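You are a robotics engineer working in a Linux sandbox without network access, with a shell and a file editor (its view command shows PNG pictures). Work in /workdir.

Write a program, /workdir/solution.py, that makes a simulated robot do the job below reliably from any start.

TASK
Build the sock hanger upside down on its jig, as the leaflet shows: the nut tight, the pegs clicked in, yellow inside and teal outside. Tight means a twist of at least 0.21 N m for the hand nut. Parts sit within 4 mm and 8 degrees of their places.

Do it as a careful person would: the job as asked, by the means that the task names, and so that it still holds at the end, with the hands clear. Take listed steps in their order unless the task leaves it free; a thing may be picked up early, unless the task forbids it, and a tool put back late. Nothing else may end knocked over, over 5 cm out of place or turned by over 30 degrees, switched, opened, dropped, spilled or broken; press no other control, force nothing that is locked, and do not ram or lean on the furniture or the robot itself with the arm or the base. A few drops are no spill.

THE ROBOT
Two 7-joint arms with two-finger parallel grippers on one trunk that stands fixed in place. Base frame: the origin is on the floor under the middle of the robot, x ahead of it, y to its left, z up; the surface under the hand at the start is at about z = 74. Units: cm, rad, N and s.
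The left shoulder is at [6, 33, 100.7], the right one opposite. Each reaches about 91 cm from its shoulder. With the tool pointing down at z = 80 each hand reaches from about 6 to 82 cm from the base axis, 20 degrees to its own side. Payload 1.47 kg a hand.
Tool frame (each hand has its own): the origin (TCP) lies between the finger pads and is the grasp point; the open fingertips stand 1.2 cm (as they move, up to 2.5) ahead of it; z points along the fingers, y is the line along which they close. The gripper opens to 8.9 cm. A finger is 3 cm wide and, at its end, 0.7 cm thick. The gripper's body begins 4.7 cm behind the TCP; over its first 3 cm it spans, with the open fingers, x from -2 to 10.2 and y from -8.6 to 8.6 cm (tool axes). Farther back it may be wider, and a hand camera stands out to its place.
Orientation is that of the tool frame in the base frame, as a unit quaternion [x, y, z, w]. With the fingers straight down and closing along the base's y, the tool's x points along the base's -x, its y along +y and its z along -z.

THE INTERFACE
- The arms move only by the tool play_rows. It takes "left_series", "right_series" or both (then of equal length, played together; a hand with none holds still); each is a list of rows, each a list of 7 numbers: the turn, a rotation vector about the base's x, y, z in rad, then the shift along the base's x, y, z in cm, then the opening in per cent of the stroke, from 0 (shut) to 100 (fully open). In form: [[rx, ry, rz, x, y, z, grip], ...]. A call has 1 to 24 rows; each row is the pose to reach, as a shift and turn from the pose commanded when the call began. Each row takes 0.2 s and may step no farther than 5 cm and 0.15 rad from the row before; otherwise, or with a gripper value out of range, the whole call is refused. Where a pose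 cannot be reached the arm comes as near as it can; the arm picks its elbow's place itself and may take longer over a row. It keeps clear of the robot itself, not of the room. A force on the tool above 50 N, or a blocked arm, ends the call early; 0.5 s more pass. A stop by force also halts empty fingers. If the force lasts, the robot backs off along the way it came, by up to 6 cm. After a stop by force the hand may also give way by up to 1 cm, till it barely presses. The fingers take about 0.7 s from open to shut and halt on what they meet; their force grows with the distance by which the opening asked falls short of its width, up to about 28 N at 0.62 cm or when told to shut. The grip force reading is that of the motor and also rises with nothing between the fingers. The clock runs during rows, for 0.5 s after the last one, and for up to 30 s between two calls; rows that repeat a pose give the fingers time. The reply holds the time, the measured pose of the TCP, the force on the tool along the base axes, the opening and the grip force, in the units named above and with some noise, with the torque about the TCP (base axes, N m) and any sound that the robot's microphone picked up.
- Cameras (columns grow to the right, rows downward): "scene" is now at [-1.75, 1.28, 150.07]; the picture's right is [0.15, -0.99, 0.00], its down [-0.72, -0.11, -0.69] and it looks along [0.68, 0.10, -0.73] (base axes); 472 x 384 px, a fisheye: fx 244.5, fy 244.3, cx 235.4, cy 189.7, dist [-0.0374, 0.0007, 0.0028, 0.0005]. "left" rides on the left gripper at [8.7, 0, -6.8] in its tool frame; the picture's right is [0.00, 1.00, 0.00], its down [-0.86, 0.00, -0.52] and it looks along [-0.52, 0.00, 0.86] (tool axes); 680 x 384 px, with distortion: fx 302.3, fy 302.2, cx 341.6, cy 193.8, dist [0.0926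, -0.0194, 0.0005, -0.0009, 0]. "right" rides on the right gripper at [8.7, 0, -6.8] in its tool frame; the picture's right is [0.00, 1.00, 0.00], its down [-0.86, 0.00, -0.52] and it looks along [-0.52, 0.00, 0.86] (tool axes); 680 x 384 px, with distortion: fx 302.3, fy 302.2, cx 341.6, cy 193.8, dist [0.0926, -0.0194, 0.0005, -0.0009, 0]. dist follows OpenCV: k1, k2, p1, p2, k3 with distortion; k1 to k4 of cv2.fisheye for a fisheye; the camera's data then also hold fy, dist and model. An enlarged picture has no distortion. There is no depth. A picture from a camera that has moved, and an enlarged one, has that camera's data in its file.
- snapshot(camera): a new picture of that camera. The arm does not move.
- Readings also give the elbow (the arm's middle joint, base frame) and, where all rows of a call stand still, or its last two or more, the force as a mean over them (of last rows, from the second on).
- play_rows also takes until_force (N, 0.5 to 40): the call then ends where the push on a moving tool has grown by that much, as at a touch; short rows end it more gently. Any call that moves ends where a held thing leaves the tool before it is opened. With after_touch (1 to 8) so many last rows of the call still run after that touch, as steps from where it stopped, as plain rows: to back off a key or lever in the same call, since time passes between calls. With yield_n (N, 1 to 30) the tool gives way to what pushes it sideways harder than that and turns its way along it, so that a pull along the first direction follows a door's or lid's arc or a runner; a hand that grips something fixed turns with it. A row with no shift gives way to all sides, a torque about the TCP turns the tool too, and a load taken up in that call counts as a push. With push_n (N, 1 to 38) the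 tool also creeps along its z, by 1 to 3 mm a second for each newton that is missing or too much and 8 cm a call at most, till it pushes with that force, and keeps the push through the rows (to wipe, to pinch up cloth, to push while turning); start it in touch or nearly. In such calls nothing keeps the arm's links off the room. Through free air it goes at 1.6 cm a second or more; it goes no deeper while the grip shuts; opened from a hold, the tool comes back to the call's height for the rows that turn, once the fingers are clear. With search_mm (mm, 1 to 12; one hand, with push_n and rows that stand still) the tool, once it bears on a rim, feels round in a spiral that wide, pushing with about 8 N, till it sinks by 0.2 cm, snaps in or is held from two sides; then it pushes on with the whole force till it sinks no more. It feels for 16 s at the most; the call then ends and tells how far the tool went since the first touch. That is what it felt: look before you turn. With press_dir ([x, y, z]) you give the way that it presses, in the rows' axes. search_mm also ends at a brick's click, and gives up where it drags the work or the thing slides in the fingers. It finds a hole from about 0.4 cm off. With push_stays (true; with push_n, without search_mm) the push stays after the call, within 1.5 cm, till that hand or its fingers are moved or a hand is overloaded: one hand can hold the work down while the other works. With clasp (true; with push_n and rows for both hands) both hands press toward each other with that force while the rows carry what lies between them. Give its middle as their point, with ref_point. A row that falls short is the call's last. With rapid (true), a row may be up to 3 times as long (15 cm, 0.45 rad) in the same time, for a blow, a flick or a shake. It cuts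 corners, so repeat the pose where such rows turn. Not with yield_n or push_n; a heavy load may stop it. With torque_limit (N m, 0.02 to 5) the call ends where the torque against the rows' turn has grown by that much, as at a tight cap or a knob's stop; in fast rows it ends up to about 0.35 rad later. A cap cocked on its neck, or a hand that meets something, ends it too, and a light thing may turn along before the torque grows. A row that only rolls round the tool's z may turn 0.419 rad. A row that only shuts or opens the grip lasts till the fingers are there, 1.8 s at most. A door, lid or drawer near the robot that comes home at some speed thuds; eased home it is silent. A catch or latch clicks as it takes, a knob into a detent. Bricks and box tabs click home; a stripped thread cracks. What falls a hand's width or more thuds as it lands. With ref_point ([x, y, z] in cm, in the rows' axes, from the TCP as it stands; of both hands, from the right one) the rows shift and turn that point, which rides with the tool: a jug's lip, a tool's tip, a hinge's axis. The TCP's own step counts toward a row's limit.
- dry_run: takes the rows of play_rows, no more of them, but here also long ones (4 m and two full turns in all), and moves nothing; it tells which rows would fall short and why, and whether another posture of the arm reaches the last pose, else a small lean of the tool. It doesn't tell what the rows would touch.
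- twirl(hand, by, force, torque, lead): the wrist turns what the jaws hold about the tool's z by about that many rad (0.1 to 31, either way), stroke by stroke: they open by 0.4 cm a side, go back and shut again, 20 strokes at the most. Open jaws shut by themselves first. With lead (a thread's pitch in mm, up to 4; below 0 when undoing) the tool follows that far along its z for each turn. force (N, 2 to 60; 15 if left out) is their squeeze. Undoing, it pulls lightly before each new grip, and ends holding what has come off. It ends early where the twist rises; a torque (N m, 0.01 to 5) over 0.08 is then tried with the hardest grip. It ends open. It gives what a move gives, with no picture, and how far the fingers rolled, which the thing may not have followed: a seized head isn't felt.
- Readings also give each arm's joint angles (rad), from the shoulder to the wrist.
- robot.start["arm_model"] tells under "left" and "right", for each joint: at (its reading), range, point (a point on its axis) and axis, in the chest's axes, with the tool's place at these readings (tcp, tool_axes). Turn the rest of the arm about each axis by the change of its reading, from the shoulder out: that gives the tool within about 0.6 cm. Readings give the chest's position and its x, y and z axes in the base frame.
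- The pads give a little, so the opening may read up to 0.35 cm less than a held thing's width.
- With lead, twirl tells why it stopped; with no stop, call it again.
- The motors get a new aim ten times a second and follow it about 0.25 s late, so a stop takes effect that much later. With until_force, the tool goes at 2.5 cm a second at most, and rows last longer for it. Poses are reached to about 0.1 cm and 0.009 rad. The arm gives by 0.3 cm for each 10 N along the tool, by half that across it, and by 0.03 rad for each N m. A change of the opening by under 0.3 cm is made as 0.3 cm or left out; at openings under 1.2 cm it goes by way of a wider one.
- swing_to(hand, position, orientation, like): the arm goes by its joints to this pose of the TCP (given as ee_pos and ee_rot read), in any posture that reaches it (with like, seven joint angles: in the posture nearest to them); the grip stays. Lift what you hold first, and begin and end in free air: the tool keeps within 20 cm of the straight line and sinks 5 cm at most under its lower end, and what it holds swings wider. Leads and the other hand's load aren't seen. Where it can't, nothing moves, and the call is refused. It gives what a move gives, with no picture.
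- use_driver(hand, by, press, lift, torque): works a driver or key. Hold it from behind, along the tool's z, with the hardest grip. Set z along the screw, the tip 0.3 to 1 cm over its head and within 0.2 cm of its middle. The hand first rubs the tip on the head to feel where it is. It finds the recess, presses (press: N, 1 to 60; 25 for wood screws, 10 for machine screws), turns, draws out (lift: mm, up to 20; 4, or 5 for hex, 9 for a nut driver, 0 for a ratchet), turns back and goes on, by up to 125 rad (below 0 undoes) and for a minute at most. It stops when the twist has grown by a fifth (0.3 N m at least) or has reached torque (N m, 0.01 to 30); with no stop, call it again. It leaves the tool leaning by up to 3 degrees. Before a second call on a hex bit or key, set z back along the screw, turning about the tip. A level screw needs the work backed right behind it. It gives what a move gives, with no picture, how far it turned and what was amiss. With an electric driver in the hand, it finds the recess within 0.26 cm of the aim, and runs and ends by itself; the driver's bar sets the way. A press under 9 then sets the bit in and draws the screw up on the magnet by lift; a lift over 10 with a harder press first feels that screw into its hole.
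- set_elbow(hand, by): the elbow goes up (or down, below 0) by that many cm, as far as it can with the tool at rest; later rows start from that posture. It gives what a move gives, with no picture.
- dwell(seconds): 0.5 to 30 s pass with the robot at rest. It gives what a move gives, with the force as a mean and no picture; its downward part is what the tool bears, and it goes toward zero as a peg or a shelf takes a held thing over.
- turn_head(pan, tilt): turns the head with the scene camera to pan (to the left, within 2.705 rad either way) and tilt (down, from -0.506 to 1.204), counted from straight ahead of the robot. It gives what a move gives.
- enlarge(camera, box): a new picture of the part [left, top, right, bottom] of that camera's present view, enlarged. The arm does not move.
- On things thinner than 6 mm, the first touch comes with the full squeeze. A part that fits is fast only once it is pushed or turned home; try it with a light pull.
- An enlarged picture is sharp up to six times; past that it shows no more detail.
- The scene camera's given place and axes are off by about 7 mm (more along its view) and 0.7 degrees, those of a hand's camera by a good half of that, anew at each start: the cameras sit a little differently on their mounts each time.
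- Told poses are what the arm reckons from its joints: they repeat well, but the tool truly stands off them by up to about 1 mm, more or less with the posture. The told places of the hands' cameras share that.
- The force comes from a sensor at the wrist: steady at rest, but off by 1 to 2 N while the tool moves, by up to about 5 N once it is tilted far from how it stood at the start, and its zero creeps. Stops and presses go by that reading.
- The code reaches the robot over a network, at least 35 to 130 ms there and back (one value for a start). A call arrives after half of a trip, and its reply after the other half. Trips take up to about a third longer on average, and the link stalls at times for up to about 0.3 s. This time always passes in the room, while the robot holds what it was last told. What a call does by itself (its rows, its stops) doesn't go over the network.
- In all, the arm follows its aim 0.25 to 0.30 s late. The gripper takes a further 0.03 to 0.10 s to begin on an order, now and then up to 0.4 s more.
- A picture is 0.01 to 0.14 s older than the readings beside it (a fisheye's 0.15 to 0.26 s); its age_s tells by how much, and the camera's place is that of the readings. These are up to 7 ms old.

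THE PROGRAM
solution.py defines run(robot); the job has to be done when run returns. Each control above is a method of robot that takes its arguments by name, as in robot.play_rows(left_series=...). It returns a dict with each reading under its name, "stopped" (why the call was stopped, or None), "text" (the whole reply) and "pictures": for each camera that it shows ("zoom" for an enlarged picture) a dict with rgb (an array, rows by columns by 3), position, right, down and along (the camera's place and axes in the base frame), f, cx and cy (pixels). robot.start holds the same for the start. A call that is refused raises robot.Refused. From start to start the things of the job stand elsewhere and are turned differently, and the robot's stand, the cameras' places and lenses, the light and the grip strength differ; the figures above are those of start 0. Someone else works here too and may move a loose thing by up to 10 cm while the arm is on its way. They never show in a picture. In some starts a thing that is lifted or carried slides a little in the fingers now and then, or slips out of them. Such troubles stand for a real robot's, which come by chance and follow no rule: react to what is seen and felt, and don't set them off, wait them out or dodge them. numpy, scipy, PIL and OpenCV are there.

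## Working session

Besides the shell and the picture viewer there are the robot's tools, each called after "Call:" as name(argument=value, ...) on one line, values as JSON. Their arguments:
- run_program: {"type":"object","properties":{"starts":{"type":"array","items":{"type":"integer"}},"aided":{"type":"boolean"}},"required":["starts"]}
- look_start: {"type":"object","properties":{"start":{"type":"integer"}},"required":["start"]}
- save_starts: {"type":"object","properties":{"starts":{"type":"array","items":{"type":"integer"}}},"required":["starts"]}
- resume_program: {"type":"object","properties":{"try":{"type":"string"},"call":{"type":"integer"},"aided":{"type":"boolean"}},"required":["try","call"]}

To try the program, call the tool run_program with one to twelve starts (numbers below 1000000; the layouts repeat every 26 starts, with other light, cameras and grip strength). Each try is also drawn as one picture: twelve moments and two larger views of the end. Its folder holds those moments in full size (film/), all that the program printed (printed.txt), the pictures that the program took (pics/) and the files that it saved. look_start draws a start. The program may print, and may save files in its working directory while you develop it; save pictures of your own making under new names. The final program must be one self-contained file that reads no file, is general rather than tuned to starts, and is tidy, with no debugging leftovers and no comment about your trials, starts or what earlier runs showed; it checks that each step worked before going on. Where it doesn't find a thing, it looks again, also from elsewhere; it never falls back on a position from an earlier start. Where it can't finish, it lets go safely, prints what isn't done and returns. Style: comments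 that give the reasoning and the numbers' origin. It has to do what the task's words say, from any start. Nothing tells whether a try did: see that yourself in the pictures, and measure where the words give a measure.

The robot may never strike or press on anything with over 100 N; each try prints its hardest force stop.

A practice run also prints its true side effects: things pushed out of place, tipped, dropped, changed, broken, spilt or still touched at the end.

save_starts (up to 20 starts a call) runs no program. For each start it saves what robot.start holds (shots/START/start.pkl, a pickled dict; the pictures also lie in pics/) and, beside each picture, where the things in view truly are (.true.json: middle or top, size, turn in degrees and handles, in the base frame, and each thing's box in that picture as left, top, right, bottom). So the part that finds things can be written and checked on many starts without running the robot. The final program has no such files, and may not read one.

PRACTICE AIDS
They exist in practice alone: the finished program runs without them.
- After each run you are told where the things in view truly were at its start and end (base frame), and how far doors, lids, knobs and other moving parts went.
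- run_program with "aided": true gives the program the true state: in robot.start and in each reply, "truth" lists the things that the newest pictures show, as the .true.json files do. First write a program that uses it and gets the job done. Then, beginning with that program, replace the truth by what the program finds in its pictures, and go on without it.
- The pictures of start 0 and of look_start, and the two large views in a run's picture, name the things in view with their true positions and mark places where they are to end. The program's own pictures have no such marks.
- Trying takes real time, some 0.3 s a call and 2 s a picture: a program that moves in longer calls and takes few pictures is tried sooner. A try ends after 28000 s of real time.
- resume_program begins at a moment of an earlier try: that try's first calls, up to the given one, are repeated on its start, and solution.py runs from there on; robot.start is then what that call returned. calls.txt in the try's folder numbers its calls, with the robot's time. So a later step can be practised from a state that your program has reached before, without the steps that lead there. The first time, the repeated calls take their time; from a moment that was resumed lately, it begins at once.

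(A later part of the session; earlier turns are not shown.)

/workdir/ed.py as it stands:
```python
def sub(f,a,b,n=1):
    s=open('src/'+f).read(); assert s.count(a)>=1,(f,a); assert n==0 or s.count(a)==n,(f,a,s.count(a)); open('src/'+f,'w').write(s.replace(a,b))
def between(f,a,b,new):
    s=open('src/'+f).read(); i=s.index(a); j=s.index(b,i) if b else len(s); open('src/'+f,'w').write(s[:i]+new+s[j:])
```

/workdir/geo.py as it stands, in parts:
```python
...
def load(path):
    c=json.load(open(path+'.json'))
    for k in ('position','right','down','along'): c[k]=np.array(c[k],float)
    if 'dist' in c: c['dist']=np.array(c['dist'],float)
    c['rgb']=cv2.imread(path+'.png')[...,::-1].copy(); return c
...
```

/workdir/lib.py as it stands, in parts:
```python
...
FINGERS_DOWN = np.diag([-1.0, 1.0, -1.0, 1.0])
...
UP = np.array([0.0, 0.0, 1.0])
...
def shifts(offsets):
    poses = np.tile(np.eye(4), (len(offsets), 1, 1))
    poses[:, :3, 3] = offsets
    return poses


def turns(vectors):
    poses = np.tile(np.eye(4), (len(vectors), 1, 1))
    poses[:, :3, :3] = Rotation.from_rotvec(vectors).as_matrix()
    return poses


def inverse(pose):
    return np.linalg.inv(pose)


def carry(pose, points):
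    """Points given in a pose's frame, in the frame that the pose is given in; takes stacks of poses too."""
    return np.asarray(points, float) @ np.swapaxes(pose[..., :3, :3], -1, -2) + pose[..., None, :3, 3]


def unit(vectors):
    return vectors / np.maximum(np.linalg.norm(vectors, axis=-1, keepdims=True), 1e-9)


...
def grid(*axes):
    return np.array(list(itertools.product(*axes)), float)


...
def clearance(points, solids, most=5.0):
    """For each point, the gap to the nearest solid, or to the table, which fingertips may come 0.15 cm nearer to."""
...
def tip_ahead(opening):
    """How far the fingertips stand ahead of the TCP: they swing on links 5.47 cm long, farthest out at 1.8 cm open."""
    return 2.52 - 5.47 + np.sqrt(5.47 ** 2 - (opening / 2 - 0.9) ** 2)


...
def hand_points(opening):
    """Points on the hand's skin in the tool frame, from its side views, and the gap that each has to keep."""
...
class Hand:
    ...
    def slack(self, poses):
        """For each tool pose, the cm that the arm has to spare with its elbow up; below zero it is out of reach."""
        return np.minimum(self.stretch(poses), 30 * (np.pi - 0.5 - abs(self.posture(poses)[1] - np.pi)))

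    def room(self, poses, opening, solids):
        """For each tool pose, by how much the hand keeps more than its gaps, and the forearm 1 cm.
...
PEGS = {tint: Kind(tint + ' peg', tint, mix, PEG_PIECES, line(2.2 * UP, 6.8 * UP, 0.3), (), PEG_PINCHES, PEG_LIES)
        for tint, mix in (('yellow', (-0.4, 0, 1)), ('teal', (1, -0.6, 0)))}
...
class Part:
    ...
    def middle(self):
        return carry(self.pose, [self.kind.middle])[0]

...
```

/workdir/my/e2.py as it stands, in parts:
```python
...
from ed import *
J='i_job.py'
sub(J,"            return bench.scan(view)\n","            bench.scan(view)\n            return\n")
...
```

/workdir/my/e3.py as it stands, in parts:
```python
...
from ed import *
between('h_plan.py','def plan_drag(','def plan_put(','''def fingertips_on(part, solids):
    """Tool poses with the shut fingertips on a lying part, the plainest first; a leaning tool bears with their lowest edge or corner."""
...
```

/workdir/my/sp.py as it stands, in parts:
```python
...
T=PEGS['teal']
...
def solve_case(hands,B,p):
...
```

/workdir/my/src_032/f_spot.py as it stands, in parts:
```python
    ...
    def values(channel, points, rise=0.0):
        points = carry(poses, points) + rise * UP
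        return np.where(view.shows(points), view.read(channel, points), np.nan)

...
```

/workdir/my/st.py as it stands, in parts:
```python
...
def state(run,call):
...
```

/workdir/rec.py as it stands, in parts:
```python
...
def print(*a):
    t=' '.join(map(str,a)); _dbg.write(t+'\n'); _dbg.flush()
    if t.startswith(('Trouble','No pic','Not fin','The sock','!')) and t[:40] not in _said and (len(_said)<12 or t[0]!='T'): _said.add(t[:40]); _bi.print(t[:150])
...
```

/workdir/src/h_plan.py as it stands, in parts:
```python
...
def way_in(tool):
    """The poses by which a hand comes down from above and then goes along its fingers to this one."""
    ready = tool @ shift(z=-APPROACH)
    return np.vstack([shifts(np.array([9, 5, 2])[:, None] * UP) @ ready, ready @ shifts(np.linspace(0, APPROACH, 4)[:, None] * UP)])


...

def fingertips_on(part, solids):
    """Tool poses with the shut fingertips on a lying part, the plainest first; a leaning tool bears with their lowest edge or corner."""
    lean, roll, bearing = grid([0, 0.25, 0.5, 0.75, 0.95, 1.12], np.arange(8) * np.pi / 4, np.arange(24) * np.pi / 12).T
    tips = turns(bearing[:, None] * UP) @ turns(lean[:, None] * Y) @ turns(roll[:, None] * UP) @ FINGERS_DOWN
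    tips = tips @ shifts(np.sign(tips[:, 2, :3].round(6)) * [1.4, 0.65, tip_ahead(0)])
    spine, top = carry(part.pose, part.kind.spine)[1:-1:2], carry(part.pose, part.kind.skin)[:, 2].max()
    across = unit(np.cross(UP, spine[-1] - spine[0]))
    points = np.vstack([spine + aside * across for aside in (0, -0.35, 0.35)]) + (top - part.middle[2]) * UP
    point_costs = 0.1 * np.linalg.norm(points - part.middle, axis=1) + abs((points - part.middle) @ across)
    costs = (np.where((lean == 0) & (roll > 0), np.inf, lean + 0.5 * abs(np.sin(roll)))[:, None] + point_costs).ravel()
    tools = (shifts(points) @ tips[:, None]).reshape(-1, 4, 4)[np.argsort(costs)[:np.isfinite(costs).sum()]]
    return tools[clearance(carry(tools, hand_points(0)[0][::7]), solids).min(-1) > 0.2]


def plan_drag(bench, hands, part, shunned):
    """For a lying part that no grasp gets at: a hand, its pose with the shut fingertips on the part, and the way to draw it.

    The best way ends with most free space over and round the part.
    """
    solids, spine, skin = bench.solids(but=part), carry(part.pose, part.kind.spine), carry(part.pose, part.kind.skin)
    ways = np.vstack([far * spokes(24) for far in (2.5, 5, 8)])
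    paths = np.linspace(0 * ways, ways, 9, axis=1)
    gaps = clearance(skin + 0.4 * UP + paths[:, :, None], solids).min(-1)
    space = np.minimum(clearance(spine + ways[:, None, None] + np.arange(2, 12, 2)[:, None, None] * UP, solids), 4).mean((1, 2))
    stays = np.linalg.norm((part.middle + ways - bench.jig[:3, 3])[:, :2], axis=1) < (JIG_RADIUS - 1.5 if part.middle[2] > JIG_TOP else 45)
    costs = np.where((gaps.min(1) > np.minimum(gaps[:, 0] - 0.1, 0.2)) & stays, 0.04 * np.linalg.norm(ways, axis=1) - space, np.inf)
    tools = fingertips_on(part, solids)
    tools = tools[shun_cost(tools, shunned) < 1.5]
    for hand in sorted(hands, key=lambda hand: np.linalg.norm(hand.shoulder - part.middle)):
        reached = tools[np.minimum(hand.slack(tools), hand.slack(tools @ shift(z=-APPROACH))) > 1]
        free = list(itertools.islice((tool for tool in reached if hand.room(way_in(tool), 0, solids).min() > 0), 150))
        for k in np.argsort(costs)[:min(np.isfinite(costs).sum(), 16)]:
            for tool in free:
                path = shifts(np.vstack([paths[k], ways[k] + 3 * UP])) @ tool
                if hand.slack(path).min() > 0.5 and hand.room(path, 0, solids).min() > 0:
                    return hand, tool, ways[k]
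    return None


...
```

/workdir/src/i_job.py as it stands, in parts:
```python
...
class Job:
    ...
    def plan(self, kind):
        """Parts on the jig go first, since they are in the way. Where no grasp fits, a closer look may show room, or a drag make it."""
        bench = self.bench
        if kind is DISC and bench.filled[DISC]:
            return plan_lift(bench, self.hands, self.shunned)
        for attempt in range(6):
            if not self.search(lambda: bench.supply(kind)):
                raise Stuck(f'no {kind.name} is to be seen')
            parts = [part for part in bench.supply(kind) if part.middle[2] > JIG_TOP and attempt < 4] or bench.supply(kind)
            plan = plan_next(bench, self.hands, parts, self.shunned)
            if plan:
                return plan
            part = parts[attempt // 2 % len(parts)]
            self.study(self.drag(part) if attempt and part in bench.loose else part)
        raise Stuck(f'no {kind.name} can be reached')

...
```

View /workdir/my/a.png

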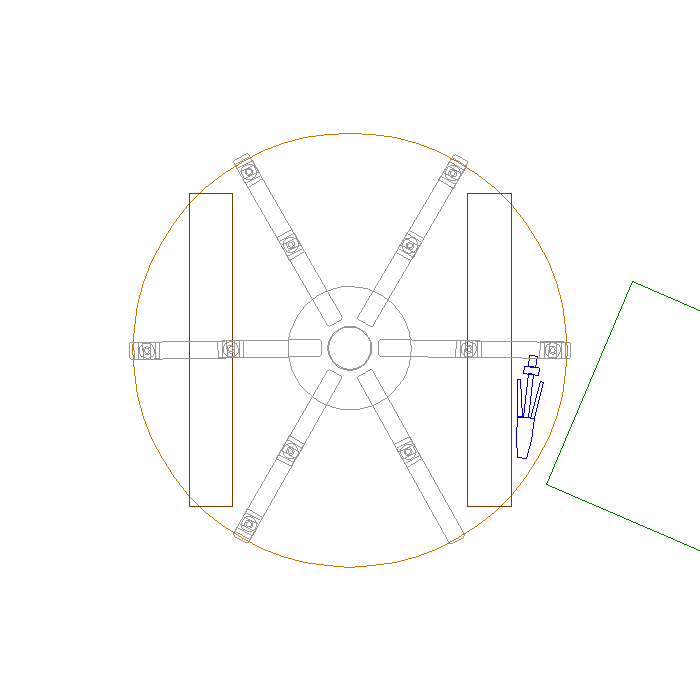

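```bash
cd /workdir && cat > my/e4.py <<'EOF'
import sys; sys.path.insert(0,'/workdir')
from ed import *
P='h_plan.py'
between(P,'def fingertips_on(','def plan_drag(','''def fingertips_on(part, solids):
    """Tool poses with the shut fingertips on a lying part, the plainest first; a leaning tool bears with their lowest, rounded edge.

    They hold best on the part's middle line and on its broad face; off a peg's thin levers they slide.
    """
    lean, roll, bearing = grid([0, 0.25, 0.5, 0.75, 0.95, 1.12], np.arange(8) * np.pi / 4, np.arange(24) * np.pi / 12).T
    tips = turns(bearing[:, None] * UP) @ turns(lean[:, None] * Y) @ turns(roll[:, None] * UP) @ FINGERS_DOWN
    tips = tips @ shifts(np.sign(tips[:, 2, :3].round(6)) * [1.4, 0.65, tip_ahead(0) - 0.15])
    spine, top = carry(part.pose, part.kind.spine)[1:-1], carry(part.pose, part.kind.skin)[:, 2].max()
    across, best = unit(np.cross(UP, spine[-1] - spine[0])), carry(part.pose, [5.2 * UP])[0] if part.kind in PEGS.values() else part.middle
    points = np.vstack([spine[::len(spine) // 8 + 1] + aside * across for aside in (0, -0.3, 0.3)])
    point_costs = 0.25 * np.linalg.norm(points - best, axis=1) + 2 * abs((points - best) @ across)
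    costs = (np.where((lean == 0) & (roll > 0), np.inf, lean + 0.5 * abs(np.sin(roll)))[:, None] + point_costs).ravel()
    tools = (shifts(points + (top - part.middle[2]) * UP) @ tips[:, None]).reshape(-1, 4, 4)[np.argsort(costs)[:np.isfinite(costs).sum()]]
    return tools[clearance(carry(tools, hand_points(0)[0][::7]), solids).min(-1) > 0.05]


''')
sub(P,"    gaps = clearance(skin + 0.4 * UP + paths[:, :, None], solids).min(-1)\n",
"    sides = np.vstack([skin, *(spine + aside * unit(np.cross(UP, spine[-1] - spine[0])) for aside in (-0.6, 0.6))])\n    gaps = clearance(sides + 0.4 * UP + paths[:, :, None], solids).min(-1)\n")
sub(P,"if hand.room(way_in(tool), 0, solids).min() > 0), 150))","if hand.room(way_in(tool), 0, solids).min() > -0.15), 60))")
sub(P,"hand.slack(path).min() > 0.5 and hand.room(path, 0, solids).min() > 0:","hand.slack(path).min() > 0.5 and hand.room(path, 0, solids).min() > -0.15:")
sub(P,"    The best way ends with most free space over and round the part.\n","    The best way ends with most free space over and round the part. The hand feels its way in, so it may use up its gaps.\n")
sub('i_job.py',"        for attempt in range(6):\n","        for attempt in range(8):\n")
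EOF
python3 my/e4.py; ./build.sh; cat > my/g218c.py <<'EOF'
import sys,time; sys.path.insert(0,'/workdir/my')
from st import *
from sp import solve_case
L,hands,b=state('041_start218',459); p=b.loose[0]
t=time.time(); h,T,w=plan_drag(b,hands,p,[]); print(h.side,T[:3,2].round(2),T[:3,0].round(2),w,time.time()-t)
c=carry(T,[np.sign(-T[2,:3].round(6))*[1.4,.65,tip_ahead(0)-.15]]); print(carry(inverse(p.pose),c).round(2))
o,P=solve_case(hands,b,p); print(o)
EOF
timeout 400 python3 my/g218c.py & timeout 500 python3 my/sp.py x 85; wait; ./res.sh 041_start218 459
```

```text
{(74.0, 'dC'): 1}
right [ 0.    0.9  -0.44] [0.   0.44 0.9 ] [ 6.928 -4.     0.   ] 0.5378544330596924
[[-0.3  -0.6   3.35]]
dC
```

Call:
resume_program(try="041_start218", call=459, aided=true)

```text
start 218: the program ran to its end; ended at 1028 s after 129 calls; force stops 0; side effects: none; picture: runs/047_start218/film.png
truly, at the start (base frame, cm): hanger arm middle [34.6, 41.8, 74.7], turned 165.0 degrees; hanger arm middle [39.2, 28.8, 74.7], turned -4.0 degrees; hanger arm middle [62.1, 33.1, 74.7], turned -7.0 degrees; hanger arm middle [28.6, 29.3, 74.7], turned -98.0 degrees; hanger arm middle [49.8, 32.4, 74.7], turned 102.0 degrees; hanger arm middle [66.2, 20.6, 74.7], turned -175.0 degrees; locking disc middle [51.4, -38.1, 74.8], turned 146.0 degrees; hand nut middle [38.5, -35.2, 74.7], turned 14.0 degrees; yellow swivel peg middle [37.4, -12.4, 78.3], turned -115.0 degrees; yellow swivel peg middle [35.5, -16.5, 78.3], turned -115.0 degrees; yellow swivel peg middle [33.6, -20.5, 78.3], turned -115.0 degrees; yellow swivel peg middle [41.2, -14.1, 78.3], turned -115.0 degrees; yellow swivel peg middle [39.3, -18.2, 78.3], turned -115.0 degrees; yellow swivel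 peg middle [37.4, -22.3, 78.3], turned -115.0 degrees; teal swivel peg middle [45.0, -15.9, 78.3], turned -115.0 degrees; teal swivel peg middle [43.1, -20.0, 78.3], turned -115.0 degrees
truly, at the end (base frame, cm): hanger arm middle [38.3, 8.5, 82.4], turned 150.0 degrees; hanger arm middle [53.5, -0.5, 82.4], turned -30.0 degrees; hanger arm middle [53.6, 8.3, 82.4], turned 30.0 degrees; hanger arm middle [38.2, -0.3, 82.4], turned -150.0 degrees; hanger arm middle [46.0, 12.8, 82.4], turned 91.0 degrees; hanger arm middle [45.8, -4.9, 82.4], turned -90.0 degrees; locking disc middle [45.9, 4.0, 83.9], turned -155.0 degrees; hand nut middle [45.9, 4.0, 85.4], turned 71.0 degrees; yellow swivel peg middle [38.6, 8.3, 85.9], turned -31.0 degrees; yellow swivel peg middle [38.5, -0.1, 85.9], turned -150.0 degrees; yellow swivel peg middle [45.8, -4.6, 85.9], turned -91.0 degrees; yellow swivel peg middle [53.2, -0.4, 85.9], turned -30.0 degrees; yellow swivel peg middle [53.3, 8.1, 85.9], turned -150.0 degrees; teal swivel peg middle [58.5, 11.1, 85.9], turned -150.0 degrees; teal swivel peg middle [42.3, -9.5, 74.6], turned -81.0 degrees; teal swivel peg middle [33.4, 11.2, 85.9], turned -30.0 degrees
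Not finished: no teal peg can be reached. Still to be fitted: 1 x teal peg
```

```bash
cd /workdir; grep -v "^  File\|^    " runs/047_start218/dbg.txt | cut -c1-160; python3 - <<'EOF'
import pickle
L=pickle.load(open('/workdir/runs/047_start218/log.pkl','rb'))
last=None
for i,(n,k,r) in enumerate(L):
    T=[(t['centre'],t['yaw'],t['tilt']) for t in r.get('truth',[]) if 'teal' in t['name'] and t['centre'][2]<80]
    if n=='snapshot' and T!=last: print(i,T); last=T
    if 'push_n' in k:
        for j in (i-2,i-1,i): print('   ',j,L[j][2]['right_ee_pos'],L[j][2]['right_contact_force'],L[j][2]['right_ft_torque'],(L[j][2]['stopped'] or '')[:20])
EOF
```

```text
@ 460 teal peg cpu 0
  stray 1 [41.85 -8.71 74.6 ] [-0. -1. -0.] flat 0.89 free 0.90 [[0.89, 1.26]]
  stray 2 [41.85 -8.72 74.6 ] [ 0. -1.  0.] flat 1.83 free 1.82 [[0.89, 1.27], [0.94, 1.24]]
drag teal peg right [41.8 -8.7 74.6] [ 6.9 -4.   0. ] lean 1.12
  stray 1 [41.04 -9.84 74.82] [ 1.    0.   -0.08] flat 0.44 free 0.30 [[0.47, 0.47]]
  stray 1 [42.22 -9.52 74.82] [ 1.   -0.   -0.08] flat 0.80 free 0.80 [[0.8, 1.27]]
drag teal peg right [42.2 -9.5 74.8] [ 7.7 -2.1  0. ] lean 0.95
  stray 1 [41.84 -9.58 74.77] [ 1.    0.   -0.08] flat 0.81 free 0.65 [[0.81, 0.57]]
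drag teal peg right [41.8 -9.6 74.8] [ 7.7 -2.1  0. ] lean 0.95
  stray 1 [42.2  -9.68 74.77] [ 1.    0.   -0.08] flat 0.77 free 0.66 [[0.77, 0.68]]
  stray 2 [42.4  -9.58 74.82] [ 1.    0.   -0.08] flat 1.62 free 0.95 [[0.8, 0.68], [0.82, 1.08]]
  stray 3 [42.41 -9.58 74.77] [ 1.    0.   -0.08] flat 2.25 free 2.36 [[0.8, 0.68], [0.81, 1.09], [0.64, 1.19]]
  stray 3 [42.4  -9.42 74.6 ] [ 0. -1.  0.] flat 2.33 free 2.39 [[0.82, 1.02], [0.67, 1.21], [0.84, 1.0]]
  stray 3 [42.62 -9.51 74.85] [-0.97  0.14  0.21] flat 2.10 free 2.36 [[0.77, 0.97], [0.82, 1.01], [0.77, 0.96]]
drag teal peg right [42.6 -9.5 74.8] [ 6.9 -4.   0. ] lean 1.12
  stray 1 [43.87 -9.28 74.6 ] [ 0. -1.  0.] flat 0.45 free 0.40 [[0.46, 0.48]]
  stray 1 [ 40.93 -10.4   74.71] [ 1.   -0.   -0.08] flat 0.44 free 0.37 [[0.45, 0.5]]
  stray 1 [42.49 -9.56 74.77] [ 1.    0.   -0.08] flat 0.80 free 0.84 [[0.8, 1.2]]
  stray 2 [42.41 -9.51 74.77] [ 1.   -0.   -0.08] flat 1.65 free 1.61 [[0.81, 1.15], [0.84, 0.99]]
  stray 3 [42.33 -9.46 74.6 ] [ 0. -1. -0.] flat 2.37 free 2.43 [[0.8, 1.17], [0.84, 1.01], [0.73, 1.21]]
Traceback (most recent call last):
<run_path>.Stuck: no teal peg can be reached

Not finished: no teal peg can be reached. Still to be fitted: 1 x teal peg
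3 [([41.9, -8.8, 74.6], -96.0, 90)]
    9 [42.1, -10.56, 77.61] [-0.5, 0.1, 1.8] [-0.01, -0.04, -0.08] 
    10 [42.12, -10.61, 77.61] [-0.1, -0.2, 1.0] [-0.02, -0.04, -0.08] stopped in row 2 (ri
    11 [49.05, -14.54, 76.96] [-1.3, 0.6, 3.2] [-0.19, -0.01, -0.18] 
14 []
18 [([42.3, -9.5, 74.6], -81.0, 90)]
20 []
24 [([42.3, -9.5, 74.6], -81.0, 90)]
    27 [41.73, -11.32, 77.78] [-0.5, -0.5, 0.4] [-0.01, -0.06, -0.12] 
    28 [41.74, -11.32, 77.52] [-0.3, 0.2, 0.6] [-0.08, -0.05, -0.08] stopped in row 3 (ri
    29 [49.46, -13.37, 77.45] [-0.5, 0.1, 0.2] [-0.03, -0.05, -0.1] 
32 []
36 [([42.3, -9.5, 74.6], -81.0, 90)]
    40 [43.35, -11.29, 77.87] [-0.3, -0.3, 0.2] [0.01, -0.04, -0.07] 
    41 [43.33, -11.31, 77.56] [-0.3, -0.3, 0.8] [-0.06, -0.04, -0.07] stopped in row 3 (ri
    42 [51.2, -13.43, 77.46] [-0.4, -0.5, 1.8] [-0.13, -0.04, -0.1] 
50 []
52 [([42.3, -9.5, 74.6], -81.0, 90)]
    64 [41.03, -11.46, 78.88] [-0.3, -0.3, 0.5] [-0.02, -0.04, -0.11] 
    65 [41.03, -11.48, 78.03] [-0.5, -0.1, 0.7] [-0.06, -0.06, -0.13] 
    66 [47.96, -15.51, 77.56] [-1.2, 1.1, 1.6] [0.0, -0.04, -0.16] 
69 []
71 [([42.3, -9.5, 74.6], -81.0, 90)]
73 []
77 [([42.3, -9.5, 74.6], -81.0, 90)]
79 []
90 [([42.3, -9.5, 74.6], -81.0, 90)]
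96 []
121 [([42.3, -9.5, 74.6], -81.0, 90)]
```

```bash
cd /workdir && cat build.sh && ls src && wc -l src/*.py && grep -n "DEBUG" src/*.py
```

```text
#!/bin/bash
# usage: build.sh [extra dev file ...]
cd /workdir; cat src/[a-m]_*.py "$@" > solution.py; cat src/[a-m]_*.py > lib.py; python3 -m py_compile solution.py
a_head.py
b_view.py
c_hand.py
d_parts.py
e_jig.py
f_spot.py
f_stray.py
g_bench.py
h_plan.py
i_job.py
   142 src/a_head.py
   197 src/b_view.py
   323 src/c_hand.py
   124 src/d_parts.py
    71 src/e_jig.py
   234 src/f_spot.py
   108 src/f_stray.py
   264 src/g_bench.py
   338 src/h_plan.py
   670 src/i_job.py
  2471 total
src/f_stray.py:97:    print('  stray', len(sightings), part.middle.round(2), part.pose[2, :3].round(2), 'flat %.2f free %.2f' % (agreement(flat) if flat else 0, agreement(free)), np.round([s.overlap(part) for s in sightings], 2).tolist())  # DEBUG
src/i_job.py:46:            print(' twist', hand.twist - zero, zero, round(hand.posture(hand.pose)[1], 3), hand.reply.get('heard'))  # DEBUG
src/i_job.py:58:            print(' stroke %.1f z %.2f' % (turned, hand.pose[2, 3]), hand.force, hand.reply[hand.side + '_ft_torque'], hand.width, round(hand.joints[6], 2), (hand.reply['stopped'] or '')[28:70])  # DEBUG
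src/i_job.py:79:            print(' nut stuck %.2f' % hand.above(start))  # DEBUG
src/i_job.py:187:            print(' inspect', view is not None, [(kind.name, k) for kind, k in doubts], sorted(bench.filled[BAR]), round(np.degrees(heading(bench.hub)), 1), np.degrees(bench.swing).round(1))  # DEBUG
src/i_job.py:206:        print('leaflet', (inverse(bench.leaflet) @ leaflet)[:2, 3].round(2), leaflet[:2, 3].round(1), round(np.degrees(heading(leaflet)), 1), shares.round(2))  # DEBUG
src/i_job.py:237:            print('jig', hand.side, jig[:3, 3].round(2), shares.round(2))  # DEBUG
src/i_job.py:244:                print('heading', round(np.degrees(heading(bench.hub)), 1), (inverse(CAMERA_MOUNT) @ hand.mount)[:3, 3].round(2))  # DEBUG
src/i_job.py:271:        print('drag', part.kind.name, hand.side, part.middle.round(1), way.round(1), 'lean %.2f' % np.arccos(-tool[2, 2].clip(-1, 1)))  # DEBUG
src/i_job.py:307:        print('pick', kind.name, hand.side, part.middle.round(2), round(np.degrees(heading(part.pose)), 1), 'lean %.2f open %.1f cost %.1f' % (np.arccos(-grasp.tool[2, 2].clip(-1, 1)), grasp.opening, grasp.cost), 'seat', plan.target.seat, 't', hand.reply['t'])  # DEBUG
src/i_job.py:373:            print(' aim', (shift(z=HOVER[kind]) @ goal - hand.pose)[:3, 3].round(2), turn_between(hand.pose, goal).round(3), 'hub', bench.hub[:2, 3].round(2), round(np.degrees(heading(bench.hub)), 1), 'sag %.2f' % hand.sag)  # DEBUG
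src/i_job.py:398:        print(' hold', change[:3, 3].round(2), turn_between(np.eye(4), change).round(3), shares.round(2), looks_like(view, kind, pose), hand.width)  # DEBUG
src/i_job.py:402:            print(' hold2 %.2f' % slide, shares.round(2))  # DEBUG
src/i_job.py:419:        print(' socket', (inverse(target.pose) @ pose @ inverse(bar) @ target.pose)[:3, 3].round(2), shares.round(2))  # DEBUG
src/i_job.py:434:        print(' down %.2f' % hand.above(goal), hand.force, hand.reply.get('heard'))  # DEBUG
src/i_job.py:445:            print(' search %.2f' % hand.above(goal), hand.reply.get(f'the {hand.side} tool went since the first touch'), (hand.reply['stopped'] or '')[28:90])  # DEBUG
src/i_job.py:453:        print(' caught?', (hand.force - zero).round(2))  # DEBUG
src/i_job.py:470:                print(' peck %.2f' % hand.above(goal), peck)  # DEBUG
src/i_job.py:497:            print('  push %.2f' % hand.above(aim), (hand.force - zero).round(1), (hand.pose - aim)[:2, 3].round(2), hand.reply.get('heard') or '', hand.reply['stopped'] or '')  # DEBUG
src/i_job.py:524:        print(' after', looks_like(view, kind, bench.seat(kind, target.seat)), bench.hub[:2, 3].round(2), round(np.degrees(heading(bench.hub)), 1), 'sag %.2f' % hand.sag, 'swing', np.degrees(bench.swing).round(1))  # DEBUG
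src/i_job.py:660:            print(__import__('traceback').format_exc()[-900:])  # DEBUG
```

```bash
cd /workdir && cat src/a_head.py src/b_view.py
```

```text
"""Builds the sock hanger upside down on its jig: six arms, the locking disc, the hand nut, the yellow and the teal pegs.

Lengths are cm, angles rad, forces N; poses are 4x4 matrices in the base frame unless a name says otherwise.
The hanger's arms are called bars here, to tell them from the robot's arms.
"""
import contextlib
import copy
import functools
import itertools
from collections import namedtuple

import cv2
import numpy as np
from scipy.ndimage import gaussian_filter1d, map_coordinates
from scipy.spatial.transform import Rotation

# ---------------------------------------------------------------- sizes of the kit, measured in its pictures and by touch
TABLE = 74.0
JIG_TOP, JIG_RADIUS, JIG_THICK = 81.68, 15.5, 1.35
JIG_LEG = (11.2, 9.95, 1.55)                         # half its length, how far it stands to the side, half its thickness
HUB_RADIUS = 4.68                                    # of the jig's opening; the hub lies flush in it and can spin
PIN_CIRCLE, PIN_HEIGHT = 2.7, 1.25
RIB_END, RIB_HEIGHT = 4.6, 1.0
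STUD_HEIGHT = 4.65
# A bar's frame: origin on its upper face over the pin's hole, x toward the sockets.
BAR_FROM, BAR_TO, BAR_WIDTH, BAR_HEIGHT = -0.65, 13.05, 1.2, 1.4
SOCKET = {'yellow': 5.8, 'teal': 11.8}
PIN_HOLE_RADIUS, SOCKET_RADIUS, RING_RADIUS = 0.385, 0.3, 0.52
# The disc's and the nut's frames: origin in the middle of the upper face.
DISC_RADIUS, DISC_PLATE, DISC_HEIGHT, BOSS_RADIUS, DISC_BORE = 4.4, 0.4, 1.6, 1.5, 0.55
NUT_RADIUS, NUT_WIDTH, NUT_HEIGHT, NUT_BORE = 1.57, 3.3, 1.4, 0.52       # the radius is the mean, the width is over its lobes
# A peg's frame: origin at the stem's tip, z up the peg, x across its two levers.
PEG_HEIGHT, PEG_THICK, PEG_PLUG = 7.3, 1.2, 0.8
PEG_IN_RACK = TABLE + 0.7
RACK_PITCH, RACK_SIZE = (4.5, 4.2), (12.8, 15.8, 1.5)
# The leaflet's frame: origin in the middle of its front foot, x toward its back.
LEAFLET_WIDTH, LEAFLET_HEIGHT, LEAFLET_SETBACK, LEAFLET_DEPTH = 42.0, 26.6, 14.1, 19.0

# ---------------------------------------------------------------- the robot, from its description and its arm model
STROKE = 8.9
UPPER_ARM, FOREARM, WRIST_OFFSET, WRIST_TO_TCP = 29.77, 35.12, 7.6, 24.68
FOREARM_SKEW = 0.22                                  # of the fifth joint's axis from the line between elbow and wrist
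FINGERS_DOWN = np.diag([-1.0, 1.0, -1.0, 1.0])
CAMERA_MOUNT = np.array([[0, -0.8559, -0.5171, 8.7], [1, 0, 0, 0], [0, -0.5171, 0.8559, -6.84], [0, 0, 0, 1]])
UP = np.array([0.0, 0.0, 1.0])


class Trouble(Exception):
    """A step did not work out; the caller tidies up, looks again and tries anew."""


class DeadEnd(Trouble):
    """A trouble that another try would not mend."""


class Stuck(DeadEnd):
    """No part of the kind that is due can be seen or reached."""


# ---------------------------------------------------------------- poses
def shift(x=0.0, y=0.0, z=0.0):
    pose = np.eye(4)
    pose[:3, 3] = x, y, z
    return pose


def turn(x=0.0, y=0.0, z=0.0):
    pose = np.eye(4)
    pose[:3, :3] = Rotation.from_rotvec([x, y, z]).as_matrix()
    return pose


def nudge(six):
    """A small change of pose: a shift, then a turn."""
    return shift(*six[:3]) @ turn(*six[3:6])


def shifts(offsets):
    poses = np.tile(np.eye(4), (len(offsets), 1, 1))
    poses[:, :3, 3] = offsets
    return poses


def turns(vectors):
    poses = np.tile(np.eye(4), (len(vectors), 1, 1))
    poses[:, :3, :3] = Rotation.from_rotvec(vectors).as_matrix()
    return poses


def inverse(pose):
    return np.linalg.inv(pose)


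def carry(pose, points):
    """Points given in a pose's frame, in the frame that the pose is given in; takes stacks of poses too."""
    return np.asarray(points, float) @ np.swapaxes(pose[..., :3, :3], -1, -2) + pose[..., None, :3, 3]


def unit(vectors):
    return vectors / np.maximum(np.linalg.norm(vectors, axis=-1, keepdims=True), 1e-9)


def heading(pose):
    return np.arctan2(pose[1, 0], pose[0, 0])


def nearest_turn(angle, to, period=2 * np.pi):
    return to + (angle - to + period / 2) % period - period / 2


def turn_between(start, end):
    return Rotation.from_matrix(end[:3, :3] @ start[:3, :3].T).as_rotvec()


def distance(a, b):
    return float(np.linalg.norm(a[:3, 3] - b[:3, 3]))


def near(a, b, shift_within, turn_within):
    return distance(a, b) < shift_within and np.linalg.norm(turn_between(a, b)) < turn_within


def spokes(count):
    angles = np.arange(count) * 2 * np.pi / count
    return np.stack([np.cos(angles), np.sin(angles), np.zeros(count)], 1)


def grid(*axes):
    return np.array(list(itertools.product(*axes)), float)


def sheet(middle, half, cell):
    """A level square of points round middle: x grows with the row, y with the column."""
    steps = cell * np.arange(-round(half / cell), round(half / cell) + 1)
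    return np.asarray(middle, float) + np.stack(np.meshgrid(steps, steps, [0.0], indexing='ij'), -1)[:, :, 0]


def line(start, end, spacing=1.0):
    start, end = np.asarray(start, float), np.asarray(end, float)
    return np.linspace(start, end, int(np.ceil(np.linalg.norm(end - start) / spacing)) + 1)


# ---------------------------------------------------------------- pictures
class View:
    """A picture and the camera that took it; a hand's picture also keeps the tool's pose."""

    def __init__(self, picture, tool=None, mount=None, opening=STROKE):
        self.rgb = np.asarray(picture['rgb'], np.float32)
        self.logs = np.moveaxis(np.log(self.rgb + 10), -1, 0).copy()
        self.channels = {}
        self.focal = np.array([picture['f'], picture.get('fy', picture['f'])], float)
        self.centre = np.array([picture['cx'], picture['cy']], float)
        self.fisheye = picture.get('model') == 'fisheye'
        self.dist = np.array(picture.get('dist', np.zeros(5)), float)
        self.pose = np.eye(4)
        self.pose[:3, :3] = Rotation.from_matrix(np.column_stack([picture[k] for k in ('right', 'down', 'along')])).as_matrix()
        self.pose[:3, 3] = picture['position']
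        self.tool, self.hidden = None, np.zeros(self.rgb.shape[:2], np.float32)
        if tool is not None:
            # The camera's axes are told to more digits than the tool's, and they ride with it.
            self.tool = self.pose @ inverse(CAMERA_MOUNT)
            self.tool[:3, 3] = tool[:3, 3]
            self.pose = self.tool @ mount
            self.hidden = self.cover([carry(self.tool, piece) for piece in finger_pieces(opening)])

    @property
    def eye(self):
        return self.pose[:3, 3]

    def project(self, points, camera=None):
        """Pixels of points; far outside the picture for what lies behind or beside the lens."""
        camera = self.pose if camera is None else camera
        local = (np.asarray(points, float) - camera[:3, 3]) @ camera[:3, :3]
        flat = local[..., :2] / np.maximum(local[..., 2:], 1e-3)
        square = np.maximum((flat ** 2).sum(-1, keepdims=True), 1e-12)
        if self.fisheye:
            angle = np.arctan(np.sqrt(square))
            bent = flat * angle * np.polyval([*self.dist[::-1], 1.0], angle ** 2) / np.sqrt(square)
        else:
            k1, k2, p1, p2, k3 = self.dist
            square = np.minimum(square, 3.0)         # the lens polynomial folds back beyond the picture's corners
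            x, y = flat[..., :1], flat[..., 1:]
            bent = flat * (1 + k1 * square + k2 * square ** 2 + k3 * square ** 3) + np.concatenate(
                [2 * p1 * x * y + p2 * (square + 2 * x * x), p1 * (square + 2 * y * y) + 2 * p2 * x * y], -1)
        return np.where(local[..., 2:] > 0.1, bent * self.focal + self.centre, -1e4)

    def inside(self, pixels, border=1.0):
        height, width = self.rgb.shape[:2]
        return ((pixels >= border) & (pixels <= [width - 1 - border, height - 1 - border])).all(-1)

    def shows(self, points):
        """Which points are in the picture and not hidden."""
        pixels = self.project(points)
        return self.inside(pixels, 2) & (self.sample(self.hidden, pixels) == 0)

    def cover(self, pieces):
        """A mask of the picture: 1 where these convex pieces lie, each given by its corners."""
        mask = np.zeros(self.rgb.shape[:2], np.float32)
        for piece in pieces:
            # Lines between all corners are drawn in short steps, since the lens bends them and some pass behind it.
            pairs = piece[np.array(list(itertools.combinations(range(len(piece)), 2)))] if len(piece) <= 8 else piece[:, None]
            points = np.linspace(pairs[:, 0], pairs[:, -1], 25 if len(piece) <= 8 else 1).reshape(-1, 3)
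            pixels = self.project(points[(points - self.eye) @ self.pose[:3, 2] > 1.0])
            if len(pixels) > 2:
                cv2.fillConvexPoly(mask, cv2.convexHull(np.clip(pixels, -2e4, 2e4).round().astype(np.int32)), 1.0)
        return mask

    def behind(self, pieces, border=2):
        """The same picture, with what lies behind these pieces counted as hidden, as what is behind the fingers is."""
        view = copy.copy(self)
        view.hidden = np.maximum(self.hidden, cv2.dilate(self.cover(pieces), np.ones((2 * border + 1,) * 2)))
        return view

    def tint(self, name):
        """From 0 to 1, how much each pixel has this colour; by ratios to green, which shade leaves alone.

        Glare draws every colour toward grey, so the borders lie close to those of the wood and the table.
        """
        red, green, blue = self.logs
        warm, cool = red - green, blue - green
        margins = {'blue': lambda: np.minimum(cool - 0.2, cool - warm - 0.45) / 0.15,
                   'red': lambda: (warm + 0.75 * cool - 0.3) / 0.2,
                   'yellow': lambda: (-cool - 1.3 * abs(warm - 0.05) - 0.6) / 0.2,
                   'teal': lambda: np.minimum(-warm - 0.42, 0.18 - cool) / 0.2,
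                   'wood': lambda: np.minimum(np.minimum(warm - 0.04, 0.7 - warm) / 0.06, np.minimum(-cool - 0.2, cool + 1.1) / 0.1),
                   'table': lambda: np.minimum(np.minimum(-warm - 0.04, warm + 0.5) / 0.08, (0.15 - cool) / 0.1)}
        if name not in self.channels:
            self.channels[name] = np.clip(0.5 + margins[name](), 0, 1)
        return self.channels[name]

    def mixed(self, mix):
        if mix not in self.channels:
            self.channels[mix] = self.rgb @ np.float32(mix)
        return self.channels[mix]

    @staticmethod
    def sample(channel, pixels):
        return map_coordinates(channel, [pixels[..., 1], pixels[..., 0]], order=1, mode='constant')

    def read(self, channel, points):
        return self.sample(channel, self.project(points))

    def plan(self, channel, points):
        """A channel laid out on a level grid of points, and where the picture shows them."""
        pixels = self.project(points).astype(np.float32)
        shown = self.inside(pixels) & (cv2.remap(self.hidden, pixels, None, cv2.INTER_LINEAR) == 0)
        return cv2.remap(channel, pixels, None, cv2.INTER_LINEAR), shown


class Edge:
    """Sample points on an edge of a part; going outward over it, the given mix of red, green and blue rises."""

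    def __init__(self, points, along, outward, mix):
        self.points = np.asarray(points, float)
        self.along = np.broadcast_to(along, self.points.shape)
        self.outward = np.broadcast_to(outward, self.points.shape)
        self.mix = tuple(mix)

    @classmethod
    def circle(cls, centre, radius, mix, count=48):
        rays = spokes(count)
        return cls(np.asarray(centre) + radius * rays, np.cross(UP, rays), rays, mix)

    @classmethod
    def straight(cls, start, end, outward, mix, spacing=0.2):
        return cls(line(start, end, spacing), unit(np.subtract(end, start, dtype=float)), outward, mix)

    def only(self, keep):
        return Edge(self.points[keep], self.along[keep], self.outward[keep], self.mix)

    def moved(self, pose):
        return Edge(carry(pose, self.points), self.along @ pose[:3, :3].T, self.outward @ pose[:3, :3].T, self.mix)

    def find(self, view, pose, span, least=12.0):
        """Searches across the edge, span cm either way, for a step of at least so many grey levels.

        Gives the model points that have one, the pixels where it is, the normals there, and cm per pixel.
        """
        points = carry(pose, self.points)
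        pixels = view.project(points)
        along = unit(view.project(carry(pose, self.points + 0.02 * self.along)) - pixels)
        normals = along[:, ::-1] * [1, -1]
        outward = view.project(carry(pose, self.points + 0.02 * self.outward)) - pixels
        normals = normals * np.sign((outward * normals).sum(1))[:, None]
        scale = np.linalg.norm(points - view.eye, axis=1) / view.focal[0]
        reach = max(3.0, span / np.median(scale)) if len(scale) else 3.0
        steps = np.arange(-reach - 2, reach + 2.01, 0.5)
        track = pixels[:, None] + normals[:, None] * steps[:, None]
        profile = view.sample(view.mixed(self.mix), np.clip(track, 0, np.array(view.rgb.shape[1::-1]) - 1))
        slope = 8 * gaussian_filter1d(profile, 2.0, axis=1, order=1)          # about the height of a sharp step
        best = slope.argmax(1)
        rows, peak = np.arange(len(best)), np.clip(best, 1, len(steps) - 2)
        before, top, after = slope[rows, peak - 1], slope[rows, peak], slope[rows, peak + 1]
        offset = steps[peak] + 0.25 * (before - after) / np.minimum(before - 2 * top + after, -1e-6)
        found = pixels + normals * offset[:, None]
        good = view.shows(points) & view.inside(found, 2) & (top > least) & (abs(offset) < reach + 1)
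        return self.points[good], found[good], normals[good], scale[good]


def solve(misses, values, spread, noise):
    """Robust Gauss-Newton. spread is each unknown's prior about zero; misses much larger than noise count for little."""
    values, count = np.array(values, float), len(spread)
    for _ in range(6):
        miss = misses(values)
        slopes = np.column_stack([(misses(values + 1e-4 * np.eye(count)[k]) - miss) / 1e-4 for k in range(count)])
        weights = 1 / (noise ** 2 + miss ** 2) / 6    # neighbouring samples share their errors, so six count as one
        prior = np.diag(1 / np.square(spread))
        values -= np.linalg.solve(slopes.T @ (slopes * weights[:, None]) + prior, slopes.T @ (weights * miss) + prior @ values)
    return values


def fit(views, edges, pose, spread, spans, frame=None):
    """Moves a thing's pose till its edges lie on those in the pictures; edges(view, pose) lists what a view can show.

    spread is the shift and turn to be expected in the given frame, by default along the base's axes at the pose.
    Gives the pose, and for each kind of edge that is in view the share of its samples that lie on a step.
    """
    frame = shift(*pose[:3, 3]) if frame is None else frame
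    local, six = inverse(frame) @ pose, np.zeros(6)
    for span in spans:
        seen, place = [], frame @ nudge(six) @ local
        for view in views:
            for index, edge in enumerate(edges(view, place)):
                seen.append((view, index, view.shows(carry(place, edge.points)).sum(), *edge.find(view, place, span)))
        if sum(len(item[3]) for item in seen) < 10:
            return pose, np.zeros(1)

        def misses(values):
            moved = frame @ nudge(values) @ local
            return [((view.project(carry(moved, points)) - found) * normals).sum(1) * scale
                    for view, _, _, points, found, normals, scale in seen]

        six = solve(lambda values: np.concatenate(misses(values)), six, np.maximum(spread, 1e-5), span / 4)
    kinds = [item[1] for item in seen]
    wanted = np.bincount(kinds, [item[2] for item in seen])
    met = np.bincount(kinds, [(abs(miss) < max(span, 0.12)).sum() for miss in misses(six)])
    return frame @ nudge(six) @ local, (met / np.maximum(wanted, 1))[wanted >= min(8, wanted.max())]
```

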